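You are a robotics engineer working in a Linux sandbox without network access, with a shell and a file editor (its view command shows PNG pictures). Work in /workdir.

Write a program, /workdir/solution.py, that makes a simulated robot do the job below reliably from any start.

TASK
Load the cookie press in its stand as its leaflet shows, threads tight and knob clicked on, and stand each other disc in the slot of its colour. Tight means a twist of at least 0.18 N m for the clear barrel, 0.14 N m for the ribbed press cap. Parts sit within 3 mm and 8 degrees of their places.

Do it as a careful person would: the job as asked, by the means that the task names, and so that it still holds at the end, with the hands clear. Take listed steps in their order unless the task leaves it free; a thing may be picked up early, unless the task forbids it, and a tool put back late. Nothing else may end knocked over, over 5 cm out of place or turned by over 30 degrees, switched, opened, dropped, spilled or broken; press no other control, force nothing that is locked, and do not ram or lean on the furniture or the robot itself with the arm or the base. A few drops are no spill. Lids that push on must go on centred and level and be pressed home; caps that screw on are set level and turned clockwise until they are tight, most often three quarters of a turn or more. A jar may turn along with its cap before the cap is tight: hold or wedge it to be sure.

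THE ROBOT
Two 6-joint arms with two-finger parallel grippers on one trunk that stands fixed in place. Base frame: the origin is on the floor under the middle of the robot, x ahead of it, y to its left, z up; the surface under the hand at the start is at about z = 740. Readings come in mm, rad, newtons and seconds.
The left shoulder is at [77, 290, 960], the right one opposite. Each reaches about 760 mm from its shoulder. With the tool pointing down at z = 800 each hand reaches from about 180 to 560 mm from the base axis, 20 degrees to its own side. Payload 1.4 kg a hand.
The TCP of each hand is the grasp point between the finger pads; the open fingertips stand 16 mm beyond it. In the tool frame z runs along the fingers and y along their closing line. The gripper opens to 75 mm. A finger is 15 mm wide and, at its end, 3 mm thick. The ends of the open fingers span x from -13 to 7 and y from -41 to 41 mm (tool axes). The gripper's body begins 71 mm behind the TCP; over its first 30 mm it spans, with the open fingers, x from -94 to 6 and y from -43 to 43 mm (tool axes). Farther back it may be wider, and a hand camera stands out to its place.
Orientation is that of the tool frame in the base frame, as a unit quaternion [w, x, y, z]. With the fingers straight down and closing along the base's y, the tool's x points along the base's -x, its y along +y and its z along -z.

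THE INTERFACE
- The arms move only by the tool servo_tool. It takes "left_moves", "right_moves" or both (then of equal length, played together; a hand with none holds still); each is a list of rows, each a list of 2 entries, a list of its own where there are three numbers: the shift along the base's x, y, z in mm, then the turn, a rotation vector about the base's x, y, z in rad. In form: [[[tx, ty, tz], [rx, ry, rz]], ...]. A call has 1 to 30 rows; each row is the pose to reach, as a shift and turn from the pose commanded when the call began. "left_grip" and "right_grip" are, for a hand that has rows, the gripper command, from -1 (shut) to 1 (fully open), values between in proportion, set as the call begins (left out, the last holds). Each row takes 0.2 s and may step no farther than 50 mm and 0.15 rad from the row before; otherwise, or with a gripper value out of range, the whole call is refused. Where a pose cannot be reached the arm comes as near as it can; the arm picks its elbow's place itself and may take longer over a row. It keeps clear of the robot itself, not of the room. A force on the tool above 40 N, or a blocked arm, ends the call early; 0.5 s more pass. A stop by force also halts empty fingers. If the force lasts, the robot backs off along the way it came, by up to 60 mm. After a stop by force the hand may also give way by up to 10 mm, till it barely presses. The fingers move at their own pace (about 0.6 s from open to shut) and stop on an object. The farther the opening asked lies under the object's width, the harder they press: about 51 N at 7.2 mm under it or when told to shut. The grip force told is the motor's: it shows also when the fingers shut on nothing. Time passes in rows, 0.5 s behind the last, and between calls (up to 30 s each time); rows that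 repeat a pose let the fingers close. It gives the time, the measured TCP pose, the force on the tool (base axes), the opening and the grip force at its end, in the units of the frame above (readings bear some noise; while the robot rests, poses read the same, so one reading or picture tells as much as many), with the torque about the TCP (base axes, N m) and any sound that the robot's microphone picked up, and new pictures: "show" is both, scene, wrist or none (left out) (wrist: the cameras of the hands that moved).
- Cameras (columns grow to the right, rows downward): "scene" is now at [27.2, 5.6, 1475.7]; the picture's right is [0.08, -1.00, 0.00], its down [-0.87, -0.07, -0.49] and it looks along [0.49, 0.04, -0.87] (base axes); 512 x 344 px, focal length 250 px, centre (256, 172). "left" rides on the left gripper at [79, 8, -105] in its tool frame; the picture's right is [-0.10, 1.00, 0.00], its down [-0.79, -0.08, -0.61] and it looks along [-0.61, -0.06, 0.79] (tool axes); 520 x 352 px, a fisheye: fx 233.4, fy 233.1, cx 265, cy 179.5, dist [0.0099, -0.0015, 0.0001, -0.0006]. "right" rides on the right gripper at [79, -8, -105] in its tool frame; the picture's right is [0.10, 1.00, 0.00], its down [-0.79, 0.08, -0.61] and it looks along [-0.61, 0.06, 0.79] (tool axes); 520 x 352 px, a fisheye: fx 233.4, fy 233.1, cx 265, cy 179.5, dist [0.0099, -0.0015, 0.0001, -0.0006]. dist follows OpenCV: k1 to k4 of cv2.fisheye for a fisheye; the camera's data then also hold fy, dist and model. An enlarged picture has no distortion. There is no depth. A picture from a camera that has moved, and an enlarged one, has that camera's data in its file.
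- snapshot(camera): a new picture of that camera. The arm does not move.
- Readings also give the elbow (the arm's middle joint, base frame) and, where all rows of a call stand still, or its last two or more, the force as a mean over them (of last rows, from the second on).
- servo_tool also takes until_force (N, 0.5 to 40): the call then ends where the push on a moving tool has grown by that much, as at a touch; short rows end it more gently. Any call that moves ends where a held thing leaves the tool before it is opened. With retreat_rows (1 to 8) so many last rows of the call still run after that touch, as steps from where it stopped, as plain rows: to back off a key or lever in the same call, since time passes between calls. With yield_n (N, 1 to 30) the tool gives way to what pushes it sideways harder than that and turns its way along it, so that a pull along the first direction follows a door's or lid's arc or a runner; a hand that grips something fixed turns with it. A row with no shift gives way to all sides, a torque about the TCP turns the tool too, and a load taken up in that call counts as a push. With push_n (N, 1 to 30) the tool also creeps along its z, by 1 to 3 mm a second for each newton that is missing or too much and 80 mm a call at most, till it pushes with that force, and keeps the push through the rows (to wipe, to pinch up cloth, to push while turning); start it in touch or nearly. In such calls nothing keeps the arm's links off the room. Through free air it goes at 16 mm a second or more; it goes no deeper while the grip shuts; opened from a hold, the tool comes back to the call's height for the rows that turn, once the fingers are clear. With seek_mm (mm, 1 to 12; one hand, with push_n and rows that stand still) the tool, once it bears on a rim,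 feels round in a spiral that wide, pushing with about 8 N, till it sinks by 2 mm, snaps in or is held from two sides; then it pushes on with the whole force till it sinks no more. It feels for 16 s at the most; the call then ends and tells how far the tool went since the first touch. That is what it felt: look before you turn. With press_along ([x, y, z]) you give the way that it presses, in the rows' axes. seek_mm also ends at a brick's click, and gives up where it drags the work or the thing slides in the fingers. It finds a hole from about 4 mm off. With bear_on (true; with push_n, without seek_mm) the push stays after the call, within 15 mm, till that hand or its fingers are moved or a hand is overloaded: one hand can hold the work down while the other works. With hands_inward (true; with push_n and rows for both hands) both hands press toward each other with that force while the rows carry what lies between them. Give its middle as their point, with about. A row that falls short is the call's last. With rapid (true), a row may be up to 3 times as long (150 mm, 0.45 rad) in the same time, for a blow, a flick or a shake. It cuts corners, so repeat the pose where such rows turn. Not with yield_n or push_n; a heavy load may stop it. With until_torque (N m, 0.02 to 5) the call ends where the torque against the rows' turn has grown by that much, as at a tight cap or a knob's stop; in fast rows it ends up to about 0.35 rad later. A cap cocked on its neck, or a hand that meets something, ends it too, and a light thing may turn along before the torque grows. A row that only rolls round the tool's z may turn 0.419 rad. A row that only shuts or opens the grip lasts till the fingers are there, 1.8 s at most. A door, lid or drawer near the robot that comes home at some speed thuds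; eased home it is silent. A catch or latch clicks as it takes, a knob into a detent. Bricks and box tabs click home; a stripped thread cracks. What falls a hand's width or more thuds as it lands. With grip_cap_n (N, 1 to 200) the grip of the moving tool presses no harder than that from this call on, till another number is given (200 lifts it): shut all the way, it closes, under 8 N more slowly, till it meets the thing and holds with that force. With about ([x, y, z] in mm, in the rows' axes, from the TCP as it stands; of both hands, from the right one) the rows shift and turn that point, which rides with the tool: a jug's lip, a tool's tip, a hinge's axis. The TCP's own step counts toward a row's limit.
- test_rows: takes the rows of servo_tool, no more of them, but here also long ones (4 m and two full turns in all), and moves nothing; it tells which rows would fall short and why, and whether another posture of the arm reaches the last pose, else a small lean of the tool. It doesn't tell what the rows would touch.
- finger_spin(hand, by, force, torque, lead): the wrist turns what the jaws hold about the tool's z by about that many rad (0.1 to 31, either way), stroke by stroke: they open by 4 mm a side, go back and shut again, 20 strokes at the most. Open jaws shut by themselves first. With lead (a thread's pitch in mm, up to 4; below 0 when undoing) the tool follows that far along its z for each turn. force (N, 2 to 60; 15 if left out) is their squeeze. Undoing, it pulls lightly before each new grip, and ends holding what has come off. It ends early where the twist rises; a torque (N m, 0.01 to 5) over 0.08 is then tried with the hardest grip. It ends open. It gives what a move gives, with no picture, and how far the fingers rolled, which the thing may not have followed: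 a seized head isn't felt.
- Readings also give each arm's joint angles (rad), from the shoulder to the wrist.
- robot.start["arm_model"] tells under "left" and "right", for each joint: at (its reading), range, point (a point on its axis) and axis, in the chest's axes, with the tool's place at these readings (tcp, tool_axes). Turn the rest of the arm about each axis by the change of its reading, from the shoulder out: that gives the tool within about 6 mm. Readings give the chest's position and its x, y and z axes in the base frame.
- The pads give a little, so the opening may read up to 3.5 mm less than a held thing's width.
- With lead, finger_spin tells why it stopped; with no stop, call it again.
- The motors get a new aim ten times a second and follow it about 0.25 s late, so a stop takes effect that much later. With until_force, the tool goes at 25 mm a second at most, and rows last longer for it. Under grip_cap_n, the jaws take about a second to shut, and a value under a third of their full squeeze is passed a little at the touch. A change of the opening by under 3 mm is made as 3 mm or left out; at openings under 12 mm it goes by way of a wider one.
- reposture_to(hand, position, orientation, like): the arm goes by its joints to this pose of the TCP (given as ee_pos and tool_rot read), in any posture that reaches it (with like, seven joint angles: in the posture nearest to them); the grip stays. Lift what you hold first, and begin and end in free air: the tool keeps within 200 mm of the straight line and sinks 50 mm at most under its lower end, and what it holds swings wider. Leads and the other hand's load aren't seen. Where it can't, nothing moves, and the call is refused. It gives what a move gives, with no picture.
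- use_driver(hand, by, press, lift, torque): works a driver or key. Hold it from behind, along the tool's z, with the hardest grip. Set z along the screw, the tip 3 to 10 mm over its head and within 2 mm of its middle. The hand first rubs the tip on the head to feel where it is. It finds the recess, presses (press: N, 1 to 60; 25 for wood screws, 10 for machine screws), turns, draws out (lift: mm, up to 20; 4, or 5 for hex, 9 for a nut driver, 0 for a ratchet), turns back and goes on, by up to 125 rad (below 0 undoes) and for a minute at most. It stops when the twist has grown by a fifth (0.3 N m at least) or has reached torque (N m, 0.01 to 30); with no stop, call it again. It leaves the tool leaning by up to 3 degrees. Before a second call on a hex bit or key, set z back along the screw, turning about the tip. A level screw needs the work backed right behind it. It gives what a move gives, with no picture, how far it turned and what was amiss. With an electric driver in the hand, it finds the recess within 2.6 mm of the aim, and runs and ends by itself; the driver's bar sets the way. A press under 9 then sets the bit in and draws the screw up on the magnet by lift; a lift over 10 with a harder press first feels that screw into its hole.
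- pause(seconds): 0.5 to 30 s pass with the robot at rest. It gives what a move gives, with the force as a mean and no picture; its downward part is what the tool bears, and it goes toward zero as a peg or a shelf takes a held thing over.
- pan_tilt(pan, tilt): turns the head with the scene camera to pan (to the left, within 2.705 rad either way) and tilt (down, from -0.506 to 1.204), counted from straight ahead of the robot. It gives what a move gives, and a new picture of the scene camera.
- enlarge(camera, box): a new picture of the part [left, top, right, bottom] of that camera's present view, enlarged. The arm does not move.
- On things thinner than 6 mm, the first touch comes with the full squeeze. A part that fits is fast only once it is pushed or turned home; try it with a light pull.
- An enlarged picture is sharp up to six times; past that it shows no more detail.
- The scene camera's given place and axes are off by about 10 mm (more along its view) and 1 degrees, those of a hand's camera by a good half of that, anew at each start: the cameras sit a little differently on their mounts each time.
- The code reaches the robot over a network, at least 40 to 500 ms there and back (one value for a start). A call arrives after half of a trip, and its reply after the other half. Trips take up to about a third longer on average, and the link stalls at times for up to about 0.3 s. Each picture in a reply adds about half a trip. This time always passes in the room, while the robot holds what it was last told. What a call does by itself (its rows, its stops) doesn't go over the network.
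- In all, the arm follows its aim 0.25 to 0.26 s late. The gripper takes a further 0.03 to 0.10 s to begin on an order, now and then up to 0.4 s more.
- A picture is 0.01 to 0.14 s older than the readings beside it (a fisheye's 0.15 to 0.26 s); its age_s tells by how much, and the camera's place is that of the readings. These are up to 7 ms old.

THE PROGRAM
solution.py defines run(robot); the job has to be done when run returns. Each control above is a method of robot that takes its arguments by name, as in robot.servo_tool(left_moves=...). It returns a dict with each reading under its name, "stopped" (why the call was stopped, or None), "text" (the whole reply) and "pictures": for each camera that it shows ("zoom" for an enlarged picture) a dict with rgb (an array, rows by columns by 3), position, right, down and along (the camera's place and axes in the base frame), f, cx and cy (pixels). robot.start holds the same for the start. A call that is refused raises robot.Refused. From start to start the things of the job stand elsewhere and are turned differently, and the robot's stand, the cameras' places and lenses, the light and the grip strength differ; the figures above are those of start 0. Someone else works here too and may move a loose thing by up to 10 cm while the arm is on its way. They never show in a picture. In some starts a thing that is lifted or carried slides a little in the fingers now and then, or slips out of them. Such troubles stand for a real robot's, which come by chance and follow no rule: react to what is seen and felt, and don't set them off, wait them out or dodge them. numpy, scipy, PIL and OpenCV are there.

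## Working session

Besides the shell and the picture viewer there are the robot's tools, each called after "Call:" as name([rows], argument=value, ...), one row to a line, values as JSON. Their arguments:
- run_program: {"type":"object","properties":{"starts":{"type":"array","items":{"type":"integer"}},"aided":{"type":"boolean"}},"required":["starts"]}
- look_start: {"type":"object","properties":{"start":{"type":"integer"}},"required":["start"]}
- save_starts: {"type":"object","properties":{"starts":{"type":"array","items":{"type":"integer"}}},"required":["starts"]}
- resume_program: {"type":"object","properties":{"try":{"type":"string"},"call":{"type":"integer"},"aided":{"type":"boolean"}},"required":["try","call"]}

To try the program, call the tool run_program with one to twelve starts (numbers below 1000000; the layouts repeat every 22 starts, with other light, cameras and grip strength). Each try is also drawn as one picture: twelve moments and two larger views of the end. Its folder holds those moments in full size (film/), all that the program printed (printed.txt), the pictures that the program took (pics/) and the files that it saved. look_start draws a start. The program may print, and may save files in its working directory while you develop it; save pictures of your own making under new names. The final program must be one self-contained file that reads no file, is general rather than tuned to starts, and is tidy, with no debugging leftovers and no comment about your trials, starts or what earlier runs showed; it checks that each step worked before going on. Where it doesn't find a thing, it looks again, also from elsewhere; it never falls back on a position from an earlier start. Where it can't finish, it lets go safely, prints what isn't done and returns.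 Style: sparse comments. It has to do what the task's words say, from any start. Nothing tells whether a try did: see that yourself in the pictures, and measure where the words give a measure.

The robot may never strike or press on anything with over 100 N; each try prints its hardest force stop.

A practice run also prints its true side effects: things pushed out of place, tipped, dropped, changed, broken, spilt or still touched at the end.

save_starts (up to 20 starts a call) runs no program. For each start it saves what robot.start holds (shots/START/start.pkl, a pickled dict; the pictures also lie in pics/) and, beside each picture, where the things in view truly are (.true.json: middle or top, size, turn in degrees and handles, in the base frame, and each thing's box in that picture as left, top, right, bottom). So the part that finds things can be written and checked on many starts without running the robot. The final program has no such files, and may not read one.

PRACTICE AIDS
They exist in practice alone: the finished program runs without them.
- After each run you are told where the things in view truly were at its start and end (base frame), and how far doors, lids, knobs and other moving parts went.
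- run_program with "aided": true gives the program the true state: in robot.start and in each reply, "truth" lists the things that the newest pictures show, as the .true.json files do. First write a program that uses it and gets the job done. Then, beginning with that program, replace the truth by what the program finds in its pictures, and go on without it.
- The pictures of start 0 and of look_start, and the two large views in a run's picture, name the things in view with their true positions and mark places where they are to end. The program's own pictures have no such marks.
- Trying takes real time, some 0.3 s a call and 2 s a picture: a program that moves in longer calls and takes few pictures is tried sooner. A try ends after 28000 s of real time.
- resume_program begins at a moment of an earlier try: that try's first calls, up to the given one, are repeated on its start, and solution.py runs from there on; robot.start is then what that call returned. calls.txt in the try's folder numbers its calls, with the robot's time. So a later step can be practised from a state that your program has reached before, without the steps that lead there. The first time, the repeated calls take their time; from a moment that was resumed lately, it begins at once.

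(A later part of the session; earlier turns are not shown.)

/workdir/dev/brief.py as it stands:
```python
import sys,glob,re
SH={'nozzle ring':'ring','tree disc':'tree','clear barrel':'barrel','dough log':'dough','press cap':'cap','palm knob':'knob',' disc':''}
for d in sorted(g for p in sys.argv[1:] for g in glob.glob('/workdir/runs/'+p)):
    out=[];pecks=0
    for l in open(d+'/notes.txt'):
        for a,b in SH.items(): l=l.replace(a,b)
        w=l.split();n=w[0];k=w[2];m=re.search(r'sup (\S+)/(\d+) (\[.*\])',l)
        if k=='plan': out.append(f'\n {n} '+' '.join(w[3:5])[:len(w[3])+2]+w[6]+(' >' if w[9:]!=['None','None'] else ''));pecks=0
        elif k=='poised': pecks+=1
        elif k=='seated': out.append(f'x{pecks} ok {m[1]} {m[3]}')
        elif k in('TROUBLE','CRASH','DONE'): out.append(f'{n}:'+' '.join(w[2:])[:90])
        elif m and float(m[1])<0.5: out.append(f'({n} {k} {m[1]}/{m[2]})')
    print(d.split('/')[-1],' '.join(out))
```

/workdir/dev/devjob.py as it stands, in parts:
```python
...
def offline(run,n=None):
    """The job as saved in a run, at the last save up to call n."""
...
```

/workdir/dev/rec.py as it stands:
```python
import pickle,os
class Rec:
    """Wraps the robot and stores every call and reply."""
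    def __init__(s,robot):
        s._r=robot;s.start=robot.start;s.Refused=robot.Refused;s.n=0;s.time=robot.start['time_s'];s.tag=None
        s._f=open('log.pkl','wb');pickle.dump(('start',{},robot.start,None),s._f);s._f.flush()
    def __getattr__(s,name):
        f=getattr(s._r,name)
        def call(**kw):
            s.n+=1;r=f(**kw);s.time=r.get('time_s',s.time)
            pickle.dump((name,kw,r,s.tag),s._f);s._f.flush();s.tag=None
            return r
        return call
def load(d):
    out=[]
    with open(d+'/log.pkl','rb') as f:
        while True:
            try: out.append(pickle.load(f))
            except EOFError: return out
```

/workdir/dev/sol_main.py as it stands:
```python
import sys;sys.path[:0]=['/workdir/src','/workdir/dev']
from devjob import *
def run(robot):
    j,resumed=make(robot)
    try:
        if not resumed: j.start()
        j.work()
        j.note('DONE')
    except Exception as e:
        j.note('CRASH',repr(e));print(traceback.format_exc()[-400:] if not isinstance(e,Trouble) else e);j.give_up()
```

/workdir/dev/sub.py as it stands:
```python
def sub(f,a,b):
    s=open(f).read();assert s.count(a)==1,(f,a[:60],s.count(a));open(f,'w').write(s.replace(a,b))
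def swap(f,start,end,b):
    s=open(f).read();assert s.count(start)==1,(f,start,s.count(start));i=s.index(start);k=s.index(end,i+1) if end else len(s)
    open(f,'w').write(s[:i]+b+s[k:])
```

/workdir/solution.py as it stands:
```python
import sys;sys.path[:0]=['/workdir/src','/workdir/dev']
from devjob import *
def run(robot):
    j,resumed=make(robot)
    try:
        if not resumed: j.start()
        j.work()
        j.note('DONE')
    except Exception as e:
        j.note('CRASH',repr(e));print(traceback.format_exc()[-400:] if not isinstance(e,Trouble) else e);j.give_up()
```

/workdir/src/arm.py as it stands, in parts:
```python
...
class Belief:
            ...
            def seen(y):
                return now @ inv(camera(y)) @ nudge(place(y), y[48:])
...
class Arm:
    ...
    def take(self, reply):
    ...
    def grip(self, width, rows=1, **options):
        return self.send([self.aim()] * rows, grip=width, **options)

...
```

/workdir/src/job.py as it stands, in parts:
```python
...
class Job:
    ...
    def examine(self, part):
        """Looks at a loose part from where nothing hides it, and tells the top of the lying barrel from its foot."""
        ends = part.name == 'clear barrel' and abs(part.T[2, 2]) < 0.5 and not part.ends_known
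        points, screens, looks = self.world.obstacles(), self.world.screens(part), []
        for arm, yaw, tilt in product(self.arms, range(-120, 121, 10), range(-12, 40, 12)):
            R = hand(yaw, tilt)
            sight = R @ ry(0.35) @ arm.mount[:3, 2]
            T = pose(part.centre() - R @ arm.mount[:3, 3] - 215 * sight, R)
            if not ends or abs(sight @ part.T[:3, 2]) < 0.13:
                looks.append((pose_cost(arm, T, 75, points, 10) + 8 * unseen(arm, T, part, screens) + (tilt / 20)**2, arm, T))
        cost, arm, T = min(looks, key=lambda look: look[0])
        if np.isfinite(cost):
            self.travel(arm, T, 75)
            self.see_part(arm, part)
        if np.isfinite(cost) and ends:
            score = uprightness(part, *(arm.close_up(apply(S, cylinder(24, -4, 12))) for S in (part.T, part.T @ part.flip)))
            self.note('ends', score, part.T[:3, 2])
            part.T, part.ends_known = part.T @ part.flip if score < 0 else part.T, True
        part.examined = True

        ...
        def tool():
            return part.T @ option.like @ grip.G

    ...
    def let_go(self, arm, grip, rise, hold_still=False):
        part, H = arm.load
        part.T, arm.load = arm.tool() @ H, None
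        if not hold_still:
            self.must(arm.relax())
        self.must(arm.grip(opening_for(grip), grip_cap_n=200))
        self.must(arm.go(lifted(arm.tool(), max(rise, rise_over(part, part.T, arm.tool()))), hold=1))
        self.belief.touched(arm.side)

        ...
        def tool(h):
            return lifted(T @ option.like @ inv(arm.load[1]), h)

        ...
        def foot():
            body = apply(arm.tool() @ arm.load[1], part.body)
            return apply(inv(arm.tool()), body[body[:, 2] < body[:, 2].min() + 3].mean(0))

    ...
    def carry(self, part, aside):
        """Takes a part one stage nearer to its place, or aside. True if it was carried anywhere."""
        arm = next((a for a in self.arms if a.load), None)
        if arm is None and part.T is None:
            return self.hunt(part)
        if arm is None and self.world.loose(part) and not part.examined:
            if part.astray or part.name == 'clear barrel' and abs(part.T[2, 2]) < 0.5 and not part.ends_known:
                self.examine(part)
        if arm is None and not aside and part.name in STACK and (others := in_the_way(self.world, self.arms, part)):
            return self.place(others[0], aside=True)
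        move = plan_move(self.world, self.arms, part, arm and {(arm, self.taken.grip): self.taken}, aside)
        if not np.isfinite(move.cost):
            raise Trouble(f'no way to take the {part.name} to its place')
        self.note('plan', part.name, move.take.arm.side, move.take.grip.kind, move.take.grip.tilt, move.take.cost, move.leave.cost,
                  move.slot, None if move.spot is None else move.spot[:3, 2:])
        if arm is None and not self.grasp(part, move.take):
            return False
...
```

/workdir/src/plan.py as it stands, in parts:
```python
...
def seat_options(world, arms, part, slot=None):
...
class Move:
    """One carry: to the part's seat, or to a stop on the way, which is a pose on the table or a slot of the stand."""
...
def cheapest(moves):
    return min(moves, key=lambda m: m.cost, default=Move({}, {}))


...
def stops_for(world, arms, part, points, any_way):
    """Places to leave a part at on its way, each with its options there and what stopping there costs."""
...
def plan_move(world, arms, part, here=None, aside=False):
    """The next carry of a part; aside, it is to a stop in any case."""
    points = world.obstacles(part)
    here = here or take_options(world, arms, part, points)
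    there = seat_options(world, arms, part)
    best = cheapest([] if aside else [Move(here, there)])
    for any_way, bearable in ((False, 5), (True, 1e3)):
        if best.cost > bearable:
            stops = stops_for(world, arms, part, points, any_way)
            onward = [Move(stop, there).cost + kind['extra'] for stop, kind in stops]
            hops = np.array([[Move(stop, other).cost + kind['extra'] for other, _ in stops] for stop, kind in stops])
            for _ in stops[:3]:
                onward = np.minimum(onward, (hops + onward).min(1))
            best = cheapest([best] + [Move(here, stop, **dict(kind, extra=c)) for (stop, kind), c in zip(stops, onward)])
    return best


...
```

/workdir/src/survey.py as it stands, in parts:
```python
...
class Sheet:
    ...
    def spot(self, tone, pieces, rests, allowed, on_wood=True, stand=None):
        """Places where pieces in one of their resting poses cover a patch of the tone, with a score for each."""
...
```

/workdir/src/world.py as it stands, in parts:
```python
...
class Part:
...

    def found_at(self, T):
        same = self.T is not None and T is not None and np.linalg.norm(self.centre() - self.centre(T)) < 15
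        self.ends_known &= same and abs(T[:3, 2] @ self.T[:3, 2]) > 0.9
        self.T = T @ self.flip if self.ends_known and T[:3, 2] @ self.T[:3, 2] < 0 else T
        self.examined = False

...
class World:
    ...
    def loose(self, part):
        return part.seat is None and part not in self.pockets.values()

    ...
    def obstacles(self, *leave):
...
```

```bash
cd /workdir && . dev/env && python3 - <<'E'
from sub import *
W,S,P,J,A=('src/%s.py'%n for n in('world','survey','plan','job','arm'))
sub(W,"    def found_at(self, T):",'''    def doubtful(self):
        """Whether this is the barrel lying on its side, with its top not yet told from its foot."""
        return self.name == 'clear barrel' and self.T is not None and abs(self.T[2, 2]) < 0.5 and not self.ends_known

    def found_at(self, T):''')
sub(J,"""        ends = part.name == 'clear barrel' and abs(part.T[2, 2]) < 0.5 and not part.ends_known
        points, screens, looks = self.world.obstacles(), self.world.screens(part), []
""","""        points, screens, looks = self.world.obstacles(), self.world.screens(part), []
""")
sub(J,"if not ends or abs(sight","if not part.doubtful() or abs(sight")
sub(J,"if np.isfinite(cost) and ends:","if np.isfinite(cost) and part.doubtful():")
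sub(J,"""        if arm is None and self.world.loose(part) and not part.examined:
            if part.astray or part.name == 'clear barrel' and abs(part.T[2, 2]) < 0.5 and not part.ends_known:
                self.examine(part)
""","""        if arm is None and self.world.loose(part) and not part.examined and (part.astray or part.doubtful()):
            self.examine(part)
""")
sub(J,"part.T, arm.load = arm.tool() @ H, None","part.T, part.examined, arm.load = arm.tool() @ H, False, None")
sub(P,"""    there = seat_options(world, arms, part)
    best = cheapest([] if aside""","""    if part.doubtful():
        lying = cheapest(Move(here, stop, **kind) for stop, kind in stops_for(world, arms, part, points, True)
                         if abs(kind['spot'][2, 2]) < 0.5)
        if lying.cost < 30:
            return lying
    there = seat_options(world, arms, part)
    best = cheapest([] if aside""")
sub(P,'''"""The next carry of a part; aside, it is to a stop in any case."""''','''"""The next carry of a part. Aside, it is to a stop in any case; a doubtful barrel is laid where it can be seen."""''')
E
cat > /tmp/t.py <<'E'
import sys;sys.path[:0]=['/workdir/src','/workdir/dev']
from devjob import *
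j,log=offline('034_start78',80);p=j.world.parts['clear barrel'];p.ends_known=False
m=plan_move(j.world,j.arms,p);print(m.cost,m.spot.round(1),m.take.grip.tilt)
E
python3 /tmp/t.py; cp dev/sol_main.py solution.py
```

```text
5.958474480966247 [[ -0.   -0.   -1.  627.5]
 [  0.   -1.    0.  200. ]
 [ -1.    0.    0.  764. ]
 [  0.    0.    0.    1. ]] -62
```

Call:
resume_program(try="034_start78", call=176, aided=true)

```text
start 78: the program ran to its end; ended at 942 s after 295 calls; force stops 0; side effects: none; picture: runs/035_start78/film.png
truly, at the start (base frame, mm): slate press stand middle [343.0, -40.0, 755.0], turned 97.0 degrees; nozzle ring middle [536.0, 163.0, 750.0], turned -5.0 degrees; tree disc middle [367.0, 222.0, 759.0], turned -109.0 degrees; chilled dough log middle [428.0, -226.0, 765.0], turned 101.0 degrees; press piston middle [587.0, -268.0, 779.0], turned -39.0 degrees; star disc middle [490.0, 11.0, 769.0], turned 11.0 degrees; heart disc middle [476.0, 82.0, 769.0], turned 11.0 degrees; shell disc middle [483.0, 47.0, 769.0], turned 11.0 degrees; clear barrel middle [604.0, 39.0, 764.0], turned 169.0 degrees; ribbed press cap middle [465.0, -147.0, 748.0], turned 63.0 degrees; black palm knob middle [305.0, -257.0, 754.0], turned -166.0 degrees; disc rest middle [367.0, 222.0, 749.0], turned 71.0 degrees; white disc holder middle [487.0, 29.0, 749.0], turned -79.0 degrees; dough coaster middle [375.0, -385.0, 742.0], turned 90.0 degrees; purple lead middle [365.0, 370.0, 742.0]; purple round plug middle [463.0, 344.0, 746.0], turned -90.0 degrees
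truly, at the end (base frame, mm): slate press stand middle [343.0, -41.0, 755.0], turned 97.0 degrees; nozzle ring middle [354.0, -125.0, 772.0], turned -25.0 degrees; tree disc middle [354.0, -125.0, 770.0], turned 71.0 degrees; chilled dough log middle [353.0, -125.0, 797.0], turned 121.0 degrees; press piston middle [354.0, -125.0, 861.0], turned -18.0 degrees; star disc middle [341.0, -36.0, 772.0], turned 7.0 degrees; heart disc middle [337.0, -1.0, 772.0], turned -173.0 degrees; fish disc middle [335.0, 34.0, 772.0], turned -173.0 degrees; shell disc middle [330.0, 68.0, 772.0], turned -173.0 degrees; clear barrel middle [354.0, -125.0, 819.0], turned 30.0 degrees; ribbed press cap middle [354.0, -125.0, 864.0], turned 73.0 degrees; black palm knob middle [354.0, -125.0, 902.0], turned -145.0 degrees; blue lead middle [365.0, 486.0, 742.0]; purple lead middle [365.0, 370.0, 742.0]; dough coaster middle [375.0, -385.0, 742.0], turned 90.0 degrees; blue round plug middle [463.0, 460.0, 746.0], turned -90.0 degrees
```

```bash
cd /workdir && . dev/env && grep "plan\|TROUB\|CRASH\|DONE\|set down\|ends\|seated" runs/035_*/notes.txt | cut -c1-150 | head -40
```

```text
176   364 plan clear barrel left above 24 0 0.36 None [[0.0, 320.0], [-0.0, 160.0], [-1.0, 835.0]]
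180   385 set down [-2.1 1.2 -1.4|0.3 0.3 0.1]
183   389 plan clear barrel right side 62 0.49 1.24 None [[0.0, 520.0], [1.0, -427.5], [0.0, 764.0]]
195   429 set down [-0.7 -0.3 -1.3|0.1 -0.1 -0.1]
198   433 plan clear barrel right side -54 1.75 1.95 None [[0.0, 480.0], [0.0, -320.0], [1.0, 740.0]]
210   457 set down [-0.5 -0.7 -1.1|0.2 0.4 -0.2]
213   461 plan clear barrel right above 0 0.01 0.13 None None
265   578 seated clear barrel sup 0.70/99 [-0.4 0.8 -1.5|0.4 0.5 -0.0]
265   578 plan dough log right above 0 0.00 0.01 None None
284   609 seated dough log sup 0.54/79 [-0.8 0.4 -0.8|-0.3 0.5 -0.0]
284   609 plan piston right above 24 0.39 0.37 None None
305   641 seated piston sup 0.68/94 [1.0 0.9 -0.9|0.1 -0.0 0.0]
305   641 plan press cap right above 0 0.00 0.13 None None
349   747 seated press cap sup 0.83/110 [0.3 0.2 -0.9|0.3 0.2 -0.0]
349   747 plan palm knob right above 0 0.00 0.00 None None
373   784 seated palm knob sup 0.96/74 [-0.1 -0.4 1.5|0.3 -0.1 -0.0]
373   784 plan star disc right faces 0 0.08 0.24 None None
392   817 seated star disc sup 1.00/31 [-0.2 0.3 -0.5|0.1 0.0 -0.1]
392   817 plan heart disc right faces 0 0.16 0.11 None None
412   851 seated heart disc sup 0.97/30 [-0.7 0.3 -1.1|-0.4 -0.1 -0.1]
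412   851 plan fish disc right faces 0 0.05 0.13 None None
439   892 seated fish disc sup 0.97/30 [0.6 -0.1 -0.2|-0.1 -0.0 -0.1]
439   892 plan shell disc right faces 0 0.10 0.16 None None
470   937 seated shell disc sup 0.90/28 [0.2 -0.4 -0.3|0.0 0.0 0.2]
471   942 DONE
```

Call:
run_program(starts=[80,81,82,83,84,85,86,87,88,90,91,92], aided=true)

```text
start 80: the program ran to its end; ended at 657 s after 389 calls; force stops 0; side effects: none; picture: runs/036_start80/film.png
truly, at the start (base frame, mm): slate press stand middle [359.0, -54.0, 755.0], turned 92.0 degrees; nozzle ring middle [647.0, 366.0, 750.0], turned 73.0 degrees; tree disc middle [389.0, 336.0, 759.0], turned -98.0 degrees; chilled dough log middle [525.0, 4.0, 765.0], turned -116.0 degrees; press piston middle [574.0, -219.0, 779.0], turned -151.0 degrees; star disc middle [518.0, 123.0, 769.0], turned -29.0 degrees; heart disc middle [553.0, 186.0, 769.0], turned -29.0 degrees; fish disc middle [501.0, 92.0, 769.0], turned -29.0 degrees; shell disc middle [536.0, 155.0, 769.0], turned -29.0 degrees; clear barrel middle [395.0, 177.0, 764.0], turned 119.0 degrees; ribbed press cap middle [608.0, -9.0, 748.0], turned -177.0 degrees; black palm knob middle [707.0, -280.0, 754.0], turned -87.0 degrees; disc rest middle [389.0, 336.0, 749.0], turned 82.0 degrees; white disc holder middle [527.0, 139.0, 749.0], turned -119.0 degrees; dough coaster middle [425.0, -285.0, 742.0], turned 90.0 degrees; purple lead middle [415.0, 470.0, 742.0]
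truly, at the end (base frame, mm): slate press stand middle [359.0, -53.0, 755.0], turned 92.0 degrees; nozzle ring middle [361.0, -139.0, 772.0], turned -29.0 degrees; tree disc middle [361.0, -139.0, 770.0], turned 159.0 degrees; chilled dough log middle [361.0, -139.0, 797.0], turned -146.0 degrees; press piston middle [362.0, -138.0, 861.0], turned -135.0 degrees; star disc middle [358.0, -49.0, 772.0], turned 2.0 degrees; heart disc middle [358.0, -13.0, 772.0], turned -178.0 degrees; fish disc middle [357.0, 22.0, 772.0], turned -178.0 degrees; shell disc middle [356.0, 57.0, 772.0], turned -178.0 degrees; clear barrel middle [361.0, -139.0, 819.0], turned 172.0 degrees; ribbed press cap middle [361.0, -139.0, 864.0], turned -177.0 degrees; black palm knob middle [362.0, -138.0, 902.0], turned -54.0 degrees; purple lead middle [415.0, 470.0, 742.0]; disc rest middle [389.0, 336.0, 749.0], turned 82.0 degrees; blue lead middle [415.0, 586.0, 742.0]; dough coaster middle [425.0, -285.0, 742.0], turned 90.0 degrees

start 81: the program ran to its end; ended at 729 s after 401 calls; force stops 0; side effects: none; picture: runs/036_start81/film.png
truly, at the start (base frame, mm): slate press stand middle [405.0, 15.0, 755.0], turned -90.0 degrees; nozzle ring middle [522.0, 163.0, 750.0], turned 11.0 degrees; tree disc middle [444.0, 370.0, 759.0], turned -91.0 degrees; chilled dough log middle [457.0, -205.0, 765.0], turned -154.0 degrees; press piston middle [349.0, -212.0, 779.0], turned -101.0 degrees; star disc middle [505.0, 5.0, 769.0], turned -4.0 degrees; heart disc middle [510.0, 77.0, 769.0], turned -4.0 degrees; fish disc middle [503.0, -31.0, 769.0], turned -4.0 degrees; shell disc middle [508.0, 41.0, 769.0], turned -4.0 degrees; clear barrel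 middle [390.0, 223.0, 764.0], turned 174.0 degrees; ribbed press cap middle [285.0, 96.0, 748.0], turned 103.0 degrees; black palm knob middle [608.0, -249.0, 754.0], turned -66.0 degrees; dough coaster middle [325.0, -285.0, 742.0], turned 90.0 degrees; disc rest middle [444.0, 370.0, 749.0], turned 89.0 degrees; white disc holder middle [507.0, 23.0, 749.0], turned -94.0 degrees; purple round plug middle [413.0, 444.0, 746.0], turned -90.0 degrees
truly, at the end (base frame, mm): slate press stand middle [405.0, 15.0, 755.0], turned -90.0 degrees; nozzle ring middle [405.0, 100.0, 772.0], turned 28.0 degrees; tree disc middle [405.0, 100.0, 770.0], turned -47.0 degrees; chilled dough log middle [405.0, 101.0, 797.0], turned -140.0 degrees; press piston middle [406.0, 100.0, 861.0], turned -74.0 degrees; star disc middle [406.0, 10.0, 772.0], turned 0.0 degrees; heart disc middle [404.0, -25.0, 772.0], turned 180.0 degrees; fish disc middle [406.0, -60.0, 772.0], turned -180.0 degrees; shell disc middle [406.0, -95.0, 772.0], turned -180.0 degrees; clear barrel middle [405.0, 100.0, 819.0], turned -72.0 degrees; ribbed press cap middle [405.0, 100.0, 864.0], turned 146.0 degrees; black palm knob middle [406.0, 100.0, 902.0], turned -22.0 degrees; purple lead middle [315.0, 470.0, 742.0]; blue lead middle [314.0, 586.0, 742.0]; dough coaster middle [325.0, -285.0, 742.0], turned 90.0 degrees; purple round plug middle [413.0, 444.0, 746.0], turned -90.0 degrees

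start 82: the program ran to its end; ended at 743 s after 401 calls; force stops 0; side effects: none; picture: runs/036_start82/film.png
truly, at the start (base frame, mm): slate press stand middle [418.0, -34.0, 755.0], turned -83.0 degrees; nozzle ring middle [572.0, 207.0, 750.0], turned 158.0 degrees; tree disc middle [325.0, 281.0, 759.0], turned -97.0 degrees; chilled dough log middle [300.0, -304.0, 765.0], turned -165.0 degrees; press piston middle [583.0, -154.0, 779.0], turned -134.0 degrees; star disc middle [581.0, -35.0, 769.0], turned 32.0 degrees; heart disc middle [543.0, 25.0, 769.0], turned 32.0 degrees; fish disc middle [601.0, -66.0, 769.0], turned 32.0 degrees; shell disc middle [562.0, -5.0, 769.0], turned 32.0 degrees; clear barrel middle [470.0, 287.0, 764.0], turned 121.0 degrees; ribbed press cap middle [572.0, -293.0, 748.0], turned 49.0 degrees; black palm knob middle [453.0, -354.0, 754.0], turned 3.0 degrees; disc rest middle [325.0, 281.0, 749.0], turned 83.0 degrees; dough coaster middle [375.0, -335.0, 742.0], turned 90.0 degrees; white disc holder middle [572.0, -20.0, 749.0], turned -58.0 degrees; purple lead middle [365.0, 420.0, 742.0]
truly, at the end (base frame, mm): slate press stand middle [418.0, -34.0, 755.0], turned -83.0 degrees; nozzle ring middle [408.0, 50.0, 772.0], turned 95.0 degrees; tree disc middle [407.0, 50.0, 770.0], turned -152.0 degrees; chilled dough log middle [409.0, 51.0, 797.0], turned -147.0 degrees; press piston middle [409.0, 50.0, 861.0], turned -97.0 degrees; star disc middle [419.0, -39.0, 772.0], turned -172.0 degrees; heart disc middle [422.0, -74.0, 772.0], turned -173.0 degrees; fish disc middle [428.0, -109.0, 772.0], turned -174.0 degrees; shell disc middle [430.0, -144.0, 772.0], turned -173.0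 degrees; clear barrel middle [408.0, 50.0, 819.0], turned -97.0 degrees; ribbed press cap middle [408.0, 50.0, 864.0], turned 98.0 degrees; black palm knob middle [409.0, 50.0, 902.0], turned 55.0 degrees; purple lead middle [365.0, 420.0, 742.0]; blue lead middle [365.0, 536.0, 742.0]; disc rest middle [325.0, 281.0, 749.0], turned 83.0 degrees; dough coaster middle [375.0, -335.0, 742.0], turned 90.0 degrees

start 83: the program ran to its end; ended at 1295 s after 619 calls; force stops 0; side effects: none; picture: runs/036_start83/film.png
truly, at the start (base frame, mm): slate press stand middle [414.0, -34.0, 755.0], turned -80.0 degrees; nozzle ring middle [281.0, 72.0, 750.0], turned -170.0 degrees; tree disc middle [392.0, 339.0, 759.0], turned -75.0 degrees; chilled dough log middle [222.0, -254.0, 765.0], turned 179.0 degrees; press piston middle [294.0, -198.0, 779.0], turned -171.0 degrees; star disc middle [542.0, 52.0, 769.0], turned 0.0 degrees; fish disc middle [542.0, 16.0, 769.0], turned 0.0 degrees; shell disc middle [542.0, 88.0, 769.0], turned 0.0 degrees; clear barrel middle [294.0, 237.0, 764.0], turned -11.0 degrees; ribbed press cap middle [450.0, -246.0, 748.0], turned -145.0 degrees; black palm knob middle [297.0, -63.0, 754.0], turned 95.0 degrees; dough coaster middle [325.0, -285.0, 742.0], turned 90.0 degrees; white disc holder middle [542.0, 70.0, 749.0], turned -90.0 degrees; disc rest middle [392.0, 339.0, 749.0], turned 105.0 degrees; cookie press leaflet middle [720.0, -15.0, 873.0], turned -91.0 degrees
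truly, at the end (base frame, mm): slate press stand middle [414.0, -34.0, 755.0], turned -80.0 degrees; nozzle ring middle [398.0, 50.0, 772.0], turned -141.0 degrees; tree disc middle [398.0, 50.0, 770.0], turned -24.0 degrees; chilled dough log middle [399.0, 49.0, 797.0], turned -66.0 degrees; press piston middle [399.0, 50.0, 861.0], turned -176.0 degrees; star disc middle [414.0, -39.0, 772.0], turned 11.0 degrees; heart disc middle [420.0, -74.0, 772.0], turned 10.0 degrees; fish disc middle [426.0, -108.0, 772.0], turned -170.0 degrees; shell disc middle [434.0, -142.0, 772.0], turned -169.0 degrees; clear barrel middle [398.0, 50.0, 819.0], turned 20.0 degrees; ribbed press cap middle [398.0, 50.0, 864.0], turned -106.0 degrees; black palm knob middle [399.0, 50.0, 902.0], turned 121.0 degrees; purple lead middle [315.0, 470.0, 742.0]; blue lead middle [314.0, 586.0, 742.0]; dough coaster middle [325.0, -285.0, 742.0], turned 90.0 degrees; purple round plug middle [413.0, 444.0, 746.0], turned -90.0 degrees

start 84: the program ran to its end; ended at 691 s after 365 calls; force stops 0; side effects: none; picture: runs/036_start84/film.png
truly, at the start (base frame, mm): slate press stand middle [427.0, -10.0, 755.0], turned -89.0 degrees; nozzle ring middle [315.0, 97.0, 750.0], turned 78.0 degrees; tree disc middle [331.0, 282.0, 759.0], turned -100.0 degrees; chilled dough log middle [318.0, -231.0, 765.0], turned 155.0 degrees; press piston middle [599.0, -262.0, 779.0], turned 99.0 degrees; star disc middle [581.0, -55.0, 769.0], turned 21.0 degrees; heart disc middle [555.0, 13.0, 769.0], turned 21.0 degrees; fish disc middle [594.0, -88.0, 769.0], turned 21.0 degrees; shell disc middle [568.0, -21.0, 769.0], turned 21.0 degrees; clear barrel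 middle [516.0, 272.0, 764.0], turned 15.0 degrees; ribbed press cap middle [570.0, -184.0, 748.0], turned 168.0 degrees; black palm knob middle [425.0, -240.0, 754.0], turned -55.0 degrees; disc rest middle [331.0, 282.0, 749.0], turned 80.0 degrees; dough coaster middle [375.0, -335.0, 742.0], turned 90.0 degrees; white disc holder middle [575.0, -38.0, 749.0], turned -69.0 degrees; purple lead middle [365.0, 420.0, 742.0]
truly, at the end (base frame, mm): slate press stand middle [428.0, -10.0, 755.0], turned -89.0 degrees; nozzle ring middle [426.0, 76.0, 772.0], turned 30.0 degrees; tree disc middle [426.0, 76.0, 770.0], turned -119.0 degrees; chilled dough log middle [426.0, 75.0, 797.0], turned 121.0 degrees; star disc middle [429.0, -15.0, 772.0], turned -178.0 degrees; heart disc middle [427.0, -50.0, 772.0], turned -179.0 degrees; fish disc middle [428.0, -84.0, 772.0], turned -179.0 degrees; shell disc middle [428.0, -120.0, 772.0], turned -179.0 degrees; clear barrel middle [426.0, 76.0, 819.0], turned 149.0 degrees; ribbed press cap middle [426.0, 76.0, 864.0], turned -164.0 degrees; black palm knob middle [426.0, 75.0, 902.0], turned -26.0 degrees; purple lead middle [365.0, 420.0, 742.0]; blue lead middle [364.0, 536.0, 742.0]; dough coaster middle [375.0, -335.0, 742.0], turned 90.0 degrees; disc rest middle [331.0, 282.0, 749.0], turned 80.0 degrees; purple flat plug middle [462.0, 446.0, 745.0], turned -90.0 degrees

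start 85: the program ran to its end; ended at 771 s after 392 calls; force stops 0; side effects: none; picture: runs/036_start85/film.png
truly, at the start (base frame, mm): slate press stand middle [453.0, -152.0, 755.0], turned -100.0 degrees; nozzle ring middle [592.0, 27.0, 750.0], turned -130.0 degrees; tree disc middle [331.0, 100.0, 759.0], turned -83.0 degrees; chilled dough log middle [317.0, -215.0, 765.0], turned 68.0 degrees; press piston middle [548.0, -342.0, 779.0], turned 2.0 degrees; star disc middle [601.0, -148.0, 769.0], turned 10.0 degrees; heart disc middle [589.0, -77.0, 769.0], turned 10.0 degrees; fish disc middle [607.0, -183.0, 769.0], turned 10.0 degrees; shell disc middle [595.0, -112.0, 769.0], turned 10.0 degrees; clear barrel middle [569.0, 155.0, 764.0], turned 88.0 degrees; ribbed press cap middle [530.0, -430.0, 748.0], turned 138.0 degrees; black palm knob middle [331.0, -279.0, 754.0], turned -82.0 degrees; disc rest middle [331.0, 100.0, 749.0], turned 97.0 degrees; dough coaster middle [375.0, -435.0, 742.0], turned 90.0 degrees; white disc holder middle [598.0, -130.0, 749.0], turned -80.0 degrees; purple lead middle [365.0, 320.0, 742.0]
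truly, at the end (base frame, mm): slate press stand middle [453.0, -151.0, 755.0], turned -100.0 degrees; nozzle ring middle [468.0, -68.0, 772.0], turned -162.0 degrees; tree disc middle [467.0, -68.0, 770.0], turned -112.0 degrees; chilled dough log middle [468.0, -67.0, 797.0], turned 87.0 degrees; press piston middle [468.0, -67.0, 861.0], turned 36.0 degrees; star disc middle [451.0, -156.0, 772.0], turned -11.0 degrees; heart disc middle [447.0, -191.0, 772.0], turned 170.0 degrees; fish disc middle [439.0, -225.0, 772.0], turned 170.0 degrees; shell disc middle [434.0, -260.0, 772.0], turned 170.0 degrees; clear barrel middle [468.0, -68.0, 819.0], turned 126.0 degrees; ribbed press cap middle [468.0, -68.0, 864.0], turned -175.0 degrees; black palm knob middle [468.0, -67.0, 902.0], turned -47.0 degrees; blue lead middle [365.0, 436.0, 742.0]; dough coaster middle [375.0, -435.0, 742.0], turned 90.0 degrees; purple lead middle [365.0, 320.0, 742.0]; blue flat plug middle [462.0, 462.0, 745.0], turned -90.0 degrees

start 86: the program ran to its end; ended at 618 s after 344 calls; force stops 0; side effects: none; picture: runs/036_start86/film.png
truly, at the start (base frame, mm): slate press stand middle [459.0, -78.0, 755.0], turned 97.0 degrees; nozzle ring middle [317.0, 167.0, 750.0], turned -30.0 degrees; tree disc middle [363.0, 307.0, 759.0], turned -107.0 degrees; chilled dough log middle [417.0, -264.0, 768.0], turned 163.0 degrees; press piston middle [330.0, -202.0, 779.0], turned -141.0 degrees; heart disc middle [583.0, 17.0, 769.0], turned 6.0 degrees; fish disc middle [593.0, -91.0, 769.0], turned 6.0 degrees; clear barrel middle [577.0, 228.0, 764.0], turned -100.0 degrees; ribbed press cap middle [339.0, -21.0, 748.0], turned 173.0 degrees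; black palm knob middle [467.0, -328.0, 754.0], turned -175.0 degrees; dough coaster middle [389.0, -296.0, 742.0], turned 87.0 degrees; disc rest middle [363.0, 307.0, 749.0], turned 73.0 degrees; white disc holder middle [588.0, -37.0, 749.0], turned -84.0 degrees; purple lead middle [365.0, 420.0, 742.0]; purple round plug middle [463.0, 394.0, 746.0], turned -90.0 degrees; purple flat plug middle [462.0, 446.0, 745.0], turned -90.0 degrees
truly, at the end (base frame, mm): slate press stand middle [459.0, -78.0, 755.0], turned 97.0 degrees; nozzle ring middle [469.0, -162.0, 772.0], turned -85.0 degrees; chilled dough log middle [470.0, -163.0, 797.0], turned 170.0 degrees; press piston middle [469.0, -162.0, 861.0], turned -135.0 degrees; star disc middle [460.0, -72.0, 772.0], turned -173.0 degrees; heart disc middle [455.0, -38.0, 772.0], turned -173.0 degrees; fish disc middle [449.0, -3.0, 772.0], turned -173.0 degrees; shell disc middle [445.0, 31.0, 772.0], turned -173.0 degrees; clear barrel middle [469.0, -162.0, 819.0], turned 82.0 degrees; ribbed press cap middle [469.0, -162.0, 864.0], turned 148.0 degrees; black palm knob middle [469.0, -162.0, 902.0], turned -153.0 degrees; purple lead middle [365.0, 420.0, 742.0]; blue lead middle [365.0, 536.0, 742.0]; disc rest middle [363.0, 307.0, 749.0], turned 73.0 degrees; dough coaster middle [389.0, -296.0, 742.0], turned 87.0 degrees; purple flat plug middle [462.0, 446.0, 745.0], turned -90.0 degrees

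start 87: the program ran to its end; ended at 763 s after 404 calls; force stops 0; side effects: none; picture: runs/036_start87/film.png
truly, at the start (base frame, mm): slate press stand middle [366.0, -15.0, 755.0], turned -89.0 degrees; nozzle ring middle [222.0, 37.0, 750.0], turned -113.0 degrees; tree disc middle [236.0, 294.0, 759.0], turned -99.0 degrees; chilled dough log middle [302.0, -203.0, 765.0], turned 3.0 degrees; press piston middle [329.0, 192.0, 779.0], turned 167.0 degrees; star disc middle [481.0, -113.0, 769.0], turned 7.0 degrees; heart disc middle [473.0, -41.0, 769.0], turned 7.0 degrees; fish disc middle [485.0, -149.0, 769.0], turned 7.0 degrees; shell disc middle [477.0, -77.0, 769.0], turned 7.0 degrees; clear barrel middle [461.0, 222.0, 764.0], turned -108.0 degrees; ribbed press cap middle [215.0, -195.0, 748.0], turned -140.0 degrees; black palm knob middle [251.0, -88.0, 754.0], turned 65.0 degrees; white disc holder middle [479.0, -95.0, 749.0], turned -83.0 degrees; dough coaster middle [275.0, -335.0, 742.0], turned 90.0 degrees; disc rest middle [236.0, 294.0, 749.0], turned 81.0 degrees; cookie press leaflet middle [654.0, -55.0, 873.0], turned -88.0 degrees
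truly, at the end (base frame, mm): slate press stand middle [366.0, -15.0, 755.0], turned -90.0 degrees; nozzle ring middle [365.0, 70.0, 772.0], turned 149.0 degrees; chilled dough log middle [366.0, 70.0, 797.0], turned 34.0 degrees; press piston middle [366.0, 71.0, 861.0], turned 153.0 degrees; star disc middle [365.0, -19.0, 772.0], turned 1.0 degrees; heart disc middle [367.0, -54.0, 772.0], turned -180.0 degrees; fish disc middle [487.0, -148.0, 769.0], turned -173.0 degrees; shell disc middle [475.0, -77.0, 769.0], turned 7.0 degrees; clear barrel middle [365.0, 70.0, 819.0], turned 134.0 degrees; ribbed press cap middle [365.0, 70.0, 864.0], turned -126.0 degrees; black palm knob middle [366.0, 71.0, 902.0], turned 81.0 degrees; purple lead middle [265.0, 420.0, 742.0]; blue lead middle [265.0, 536.0, 742.0]; disc rest middle [236.0, 294.0, 749.0], turned 81.0 degrees; dough coaster middle [275.0, -335.0, 742.0], turned 90.0 degrees; purple flat plug middle [362.0, 446.0, 745.0], turned -90.0 degrees
the fish disc is not where it was

start 88: the program ran to its end; ended at 957 s after 550 calls; force stops 0; side effects: none; picture: runs/036_start88/film.png
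truly, at the start (base frame, mm): slate press stand middle [440.0, -141.0, 755.0], turned -94.0 degrees; nozzle ring middle [344.0, 68.0, 750.0], turned 84.0 degrees; tree disc middle [421.0, 259.0, 759.0], turned -122.0 degrees; chilled dough log middle [583.0, -228.0, 765.0], turned 139.0 degrees; press piston middle [328.0, -226.0, 779.0], turned -128.0 degrees; star disc middle [569.0, -21.0, 769.0], turned 16.0 degrees; heart disc middle [549.0, 49.0, 769.0], turned 16.0 degrees; fish disc middle [578.0, -55.0, 769.0], turned 16.0 degrees; shell disc middle [559.0, 14.0, 769.0], turned 16.0 degrees; clear barrel middle [548.0, 232.0, 764.0], turned 40.0 degrees; ribbed press cap middle [307.0, -130.0, 748.0], turned 177.0 degrees; black palm knob middle [541.0, -138.0, 754.0], turned 88.0 degrees; dough coaster middle [375.0, -335.0, 742.0], turned 90.0 degrees; disc rest middle [421.0, 259.0, 749.0], turned 58.0 degrees; white disc holder middle [564.0, -3.0, 749.0], turned -74.0 degrees; purple lead middle [365.0, 420.0, 742.0]
truly, at the end (base frame, mm): slate press stand middle [448.0, -111.0, 755.0], turned -93.0 degrees; nozzle ring middle [454.0, -27.0, 772.0], turned 85.0 degrees; chilled dough log middle [454.0, -28.0, 797.0], turned 150.0 degrees; press piston middle [454.0, -26.0, 861.0], turned -118.0 degrees; star disc middle [447.0, -116.0, 772.0], turned -3.0 degrees; heart disc middle [445.0, -151.0, 772.0], turned 177.0 degrees; fish disc middle [443.0, -186.0, 772.0], turned 177.0 degrees; shell disc middle [442.0, -221.0, 772.0], turned -4.0 degrees; clear barrel middle [454.0, -27.0, 819.0], turned 76.0 degrees; ribbed press cap middle [454.0, -27.0, 864.0], turned 157.0 degrees; black palm knob middle [454.0, -26.0, 902.0], turned 100.0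 degrees; purple lead middle [365.0, 420.0, 742.0]; blue lead middle [365.0, 536.0, 742.0]; dough coaster middle [375.0, -335.0, 742.0], turned 90.0 degrees; purple flat plug middle [462.0, 446.0, 745.0], turned -90.0 degrees; blue round plug middle [463.0, 510.0, 746.0], turned -90.0 degrees

start 90: the program ran to its end; ended at 685 s after 343 calls; force stops 0; side effects: none; picture: runs/036_start90/film.png
truly, at the start (base frame, mm): slate press stand middle [457.0, -82.0, 755.0], turned -92.0 degrees; nozzle ring middle [632.0, -14.0, 750.0], turned 91.0 degrees; tree disc middle [419.0, 124.0, 759.0], turned -82.0 degrees; chilled dough log middle [478.0, -300.0, 765.0], turned 39.0 degrees; press piston middle [324.0, -203.0, 779.0], turned 142.0 degrees; star disc middle [573.0, -166.0, 769.0], turned -1.0 degrees; heart disc middle [574.0, -94.0, 769.0], turned -1.0 degrees; fish disc middle [573.0, -202.0, 769.0], turned -1.0 degrees; clear barrel middle [507.0, 128.0, 764.0], turned 61.0 degrees; ribbed press cap middle [559.0, -388.0, 748.0], turned -123.0 degrees; black palm knob middle [382.0, -283.0, 754.0], turned 31.0 degrees; disc rest middle [419.0, 124.0, 749.0], turned 98.0 degrees; dough coaster middle [425.0, -385.0, 742.0], turned 90.0 degrees; white disc holder middle [574.0, -148.0, 749.0], turned -91.0 degrees; purple lead middle [415.0, 370.0, 742.0]; purple round plug middle [513.0, 344.0, 746.0], turned -90.0 degrees
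truly, at the end (base frame, mm): slate press stand middle [457.0, -82.0, 755.0], turned -92.0 degrees; nozzle ring middle [461.0, 3.0, 772.0], turned 86.0 degrees; tree disc middle [460.0, 3.0, 770.0], turned -101.0 degrees; chilled dough log middle [461.0, 3.0, 797.0], turned 60.0 degrees; press piston middle [461.0, 3.0, 861.0], turned 169.0 degrees; star disc middle [458.0, -87.0, 772.0], turned -3.0 degrees; heart disc middle [457.0, -122.0, 772.0], turned 177.0 degrees; fish disc middle [455.0, -158.0, 772.0], turned 177.0 degrees; shell disc middle [454.0, -192.0, 772.0], turned 177.0 degrees; clear barrel middle [461.0, 3.0, 819.0], turned 128.0 degrees; ribbed press cap middle [461.0, 3.0, 864.0], turned -67.0 degrees; black palm knob middle [461.0, 3.0, 902.0], turned 74.0 degrees; blue lead middle [415.0, 486.0, 742.0]; dough coaster middle [425.0, -385.0, 742.0], turned 90.0 degrees; purple lead middle [415.0, 370.0, 742.0]

start 91: the program ran to its end; ended at 773 s after 420 calls; force stops 0; side effects: none; picture: runs/036_start91/film.png
truly, at the start (base frame, mm): slate press stand middle [459.0, 58.0, 755.0], turned -100.0 degrees; nozzle ring middle [291.0, 251.0, 750.0], turned -148.0 degrees; tree disc middle [394.0, 386.0, 759.0], turned -117.0 degrees; chilled dough log middle [488.0, -206.0, 765.0], turned -76.0 degrees; press piston middle [335.0, 103.0, 779.0], turned 54.0 degrees; star disc middle [591.0, 43.0, 769.0], turned 0.0 degrees; heart disc middle [591.0, 115.0, 769.0], turned 0.0 degrees; fish disc middle [590.0, 7.0, 769.0], turned 0.0 degrees; shell disc middle [591.0, 79.0, 769.0], turned 0.0 degrees; clear barrel middle [518.0, 286.0, 764.0], turned 176.0 degrees; ribbed press cap middle [312.0, -11.0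, 748.0], turned 163.0 degrees; black palm knob middle [380.0, -157.0, 754.0], turned 125.0 degrees; dough coaster middle [375.0, -235.0, 742.0], turned 90.0 degrees; disc rest middle [394.0, 386.0, 749.0], turned 63.0 degrees; white disc holder middle [591.0, 61.0, 749.0], turned -90.0 degrees
truly, at the end (base frame, mm): slate press stand middle [459.0, 58.0, 755.0], turned -100.0 degrees; nozzle ring middle [475.0, 141.0, 772.0], turned -162.0 degrees; tree disc middle [475.0, 142.0, 770.0], turned -101.0 degrees; chilled dough log middle [476.0, 142.0, 797.0], turned -66.0 degrees; press piston middle [475.0, 141.0, 861.0], turned 57.0 degrees; star disc middle [457.0, 53.0, 772.0], turned 170.0 degrees; heart disc middle [451.0, 19.0, 772.0], turned 170.0 degrees; fish disc middle [447.0, -16.0, 772.0], turned 170.0 degrees; shell disc middle [439.0, -50.0, 772.0], turned 170.0 degrees; clear barrel middle [475.0, 141.0, 819.0], turned 66.0 degrees; ribbed press cap middle [475.0, 141.0, 864.0], turned 180.0 degrees; black palm knob middle [475.0, 141.0, 902.0], turned 158.0 degrees; purple lead middle [365.0, 520.0, 742.0]; disc rest middle [394.0, 386.0, 749.0], turned 63.0 degrees; blue lead middle [364.0, 636.0, 742.0]; dough coaster middle [375.0, -235.0, 742.0], turned 90.0 degrees

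start 92: the program ran to its end; ended at 698 s after 413 calls; force stops 0; side effects: none; picture: runs/036_start92/film.png
truly, at the start (base frame, mm): slate press stand middle [428.0, 141.0, 755.0], turned -96.0 degrees; nozzle ring middle [547.0, 339.0, 750.0], turned -162.0 degrees; tree disc middle [298.0, 457.0, 759.0], turned -105.0 degrees; chilled dough log middle [591.0, -206.0, 765.0], turned 87.0 degrees; press piston middle [492.0, -167.0, 779.0], turned -165.0 degrees; star disc middle [560.0, 125.0, 769.0], turned -6.0 degrees; heart disc middle [568.0, 196.0, 769.0], turned -6.0 degrees; fish disc middle [557.0, 89.0, 769.0], turned -6.0 degrees; shell disc middle [564.0, 160.0, 769.0], turned -6.0 degrees; clear barrel middle [423.0, 359.0, 764.0], turned -77.0 degrees; ribbed press cap middle [297.0, 101.0, 748.0], turned 68.0 degrees; black palm knob middle [407.0, -55.0, 754.0], turned -91.0 degrees; dough coaster middle [325.0, -185.0, 742.0], turned 90.0 degrees; disc rest middle [298.0, 457.0, 749.0], turned 75.0 degrees; white disc holder middle [562.0, 143.0, 749.0], turned -96.0 degrees; purple round plug middle [412.0, 544.0, 746.0], turned -90.0 degrees
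truly, at the end (base frame, mm): slate press stand middle [428.0, 141.0, 755.0], turned -96.0 degrees; nozzle ring middle [438.0, 226.0, 772.0], turned -158.0 degrees; tree disc middle [438.0, 226.0, 770.0], turned -142.0 degrees; chilled dough log middle [437.0, 226.0, 797.0], turned 128.0 degrees; press piston middle [438.0, 226.0, 861.0], turned -128.0 degrees; star disc middle [427.0, 136.0, 772.0], turned -6.0 degrees; heart disc middle [425.0, 102.0, 772.0], turned 174.0 degrees; fish disc middle [419.0, 67.0, 772.0], turned 174.0 degrees; shell disc middle [417.0, 32.0, 772.0], turned 174.0 degrees; clear barrel middle [438.0, 226.0, 819.0], turned -126.0 degrees; ribbed press cap middle [438.0, 226.0, 864.0], turned 117.0 degrees; black palm knob middle [438.0, 226.0, 902.0], turned -52.0 degrees; disc rest middle [298.0, 457.0, 749.0], turned 75.0 degrees; purple lead middle [315.0, 570.0, 742.0]; blue lead middle [314.0, 686.0, 742.0]; purple round plug middle [412.0, 544.0, 746.0], turned -90.0 degrees
```

```bash
cd /workdir && . dev/env && python3 dev/brief.py '036_*' | awk '/^036/ || /TROUBLE|CRASH|\(|x[3-9]/' | cut -c1-260
```

```text
036_start80 
036_start81 
 110 barrel r62 > (124 held 0.48/70) 
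036_start82 
 71 barrel l-62 > (73 barrel 0.17/14) 73:TROUBLE the barrel is not where it was 
 96 barrel l62 > (107 held 0.45/66) 
 261 knob r24 x4 ok 0.95 [-0.4 -0.9 1.1|0.1 -0.1 -0.0] 
036_start83 
 18 ring l8 x4 ok 0.88 [0.6 -0.5 -0.7|-0.3 -0.2 0.0] 
 164 barrel l62 > (173 held 0.39/60) 
 178 barrel l0 236:TROUBLE the thread of the barrel does not take x1 ok 0.17 [0.9 0.0 -1.6|0.8 7.3 -0.0] 
 252 barrel r-62 > (262 held 0.36/65) 
 270 barrel l62 > (279 held 0.44/64) (286 barrel 0.43/80) 
 286 barrel l0 345:TROUBLE the thread of the barrel does not take 
 351 barrel l0 > (360 barrel 0.47/88) 
 360 barrel l62 > (369 held 0.33/52) 
036_start84 
 97 barrel l8 (99 barrel 0.47/88) x1 ok 0.67 [0.3 0.3 -0.8|-0.2 -0.3 0.0] 
036_start85 
 122 barrel l62 > (132 held 0.46/68) 
036_start86 
 78 barrel l62 > (92 held 0.46/69) 
036_start87 
 330 fish r0 332:TROUBLE the fish is not where it was (350 fish 0.24/20) 350:TROUBLE the fish is not where it was (361 fish 0.21/17) 361:TROUBLE the fish is not where it was (372 fish 0.17/13) 372:TROUBLE the fish is not where it was (390 fish 0.24/17) 390:TRO
036_start88 
 18 ring r8 (31 stand 0.09/6) (31 stand 0.07/5) 31:TROUBLE the stand is not where it was 
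 200 fish r0 > x1 ok 0.72 [-0.6 0.1 -0.7|-0.0 0.0 0.2] 224:TROUBLE no way to take the shell to its place 229:TROUBLE no way to take the shell to its place 
036_start90 
036_start91 
 18 ring l0 (21 ring 0.01/1) 21:TROUBLE the ring is not where it was 
 197 dough r52 (220 stand 0.47/81) (220 stand 0.46/79) x1 ok 0.64 [1.0 -0.6 0.5|0.1 -0.3 0.0] 
 366 shell l0 x1 ok 0.97 [-0.2 0.2 -1.4|-0.3 0.1 0.3] 388:TROUBLE no way to take the fish to its place 
036_start92 
 145 barrel l0 (154 held 0.47/83) x1 ok 0.64 [0.4 0.7 -1.2|0.5 -0.6 -0.0] 
 192 dough r52 (205 held 0.48/52) x1 ok 0.59 [-0.9 0.9 0.3|0.2 -0.0 -0.0] 
```

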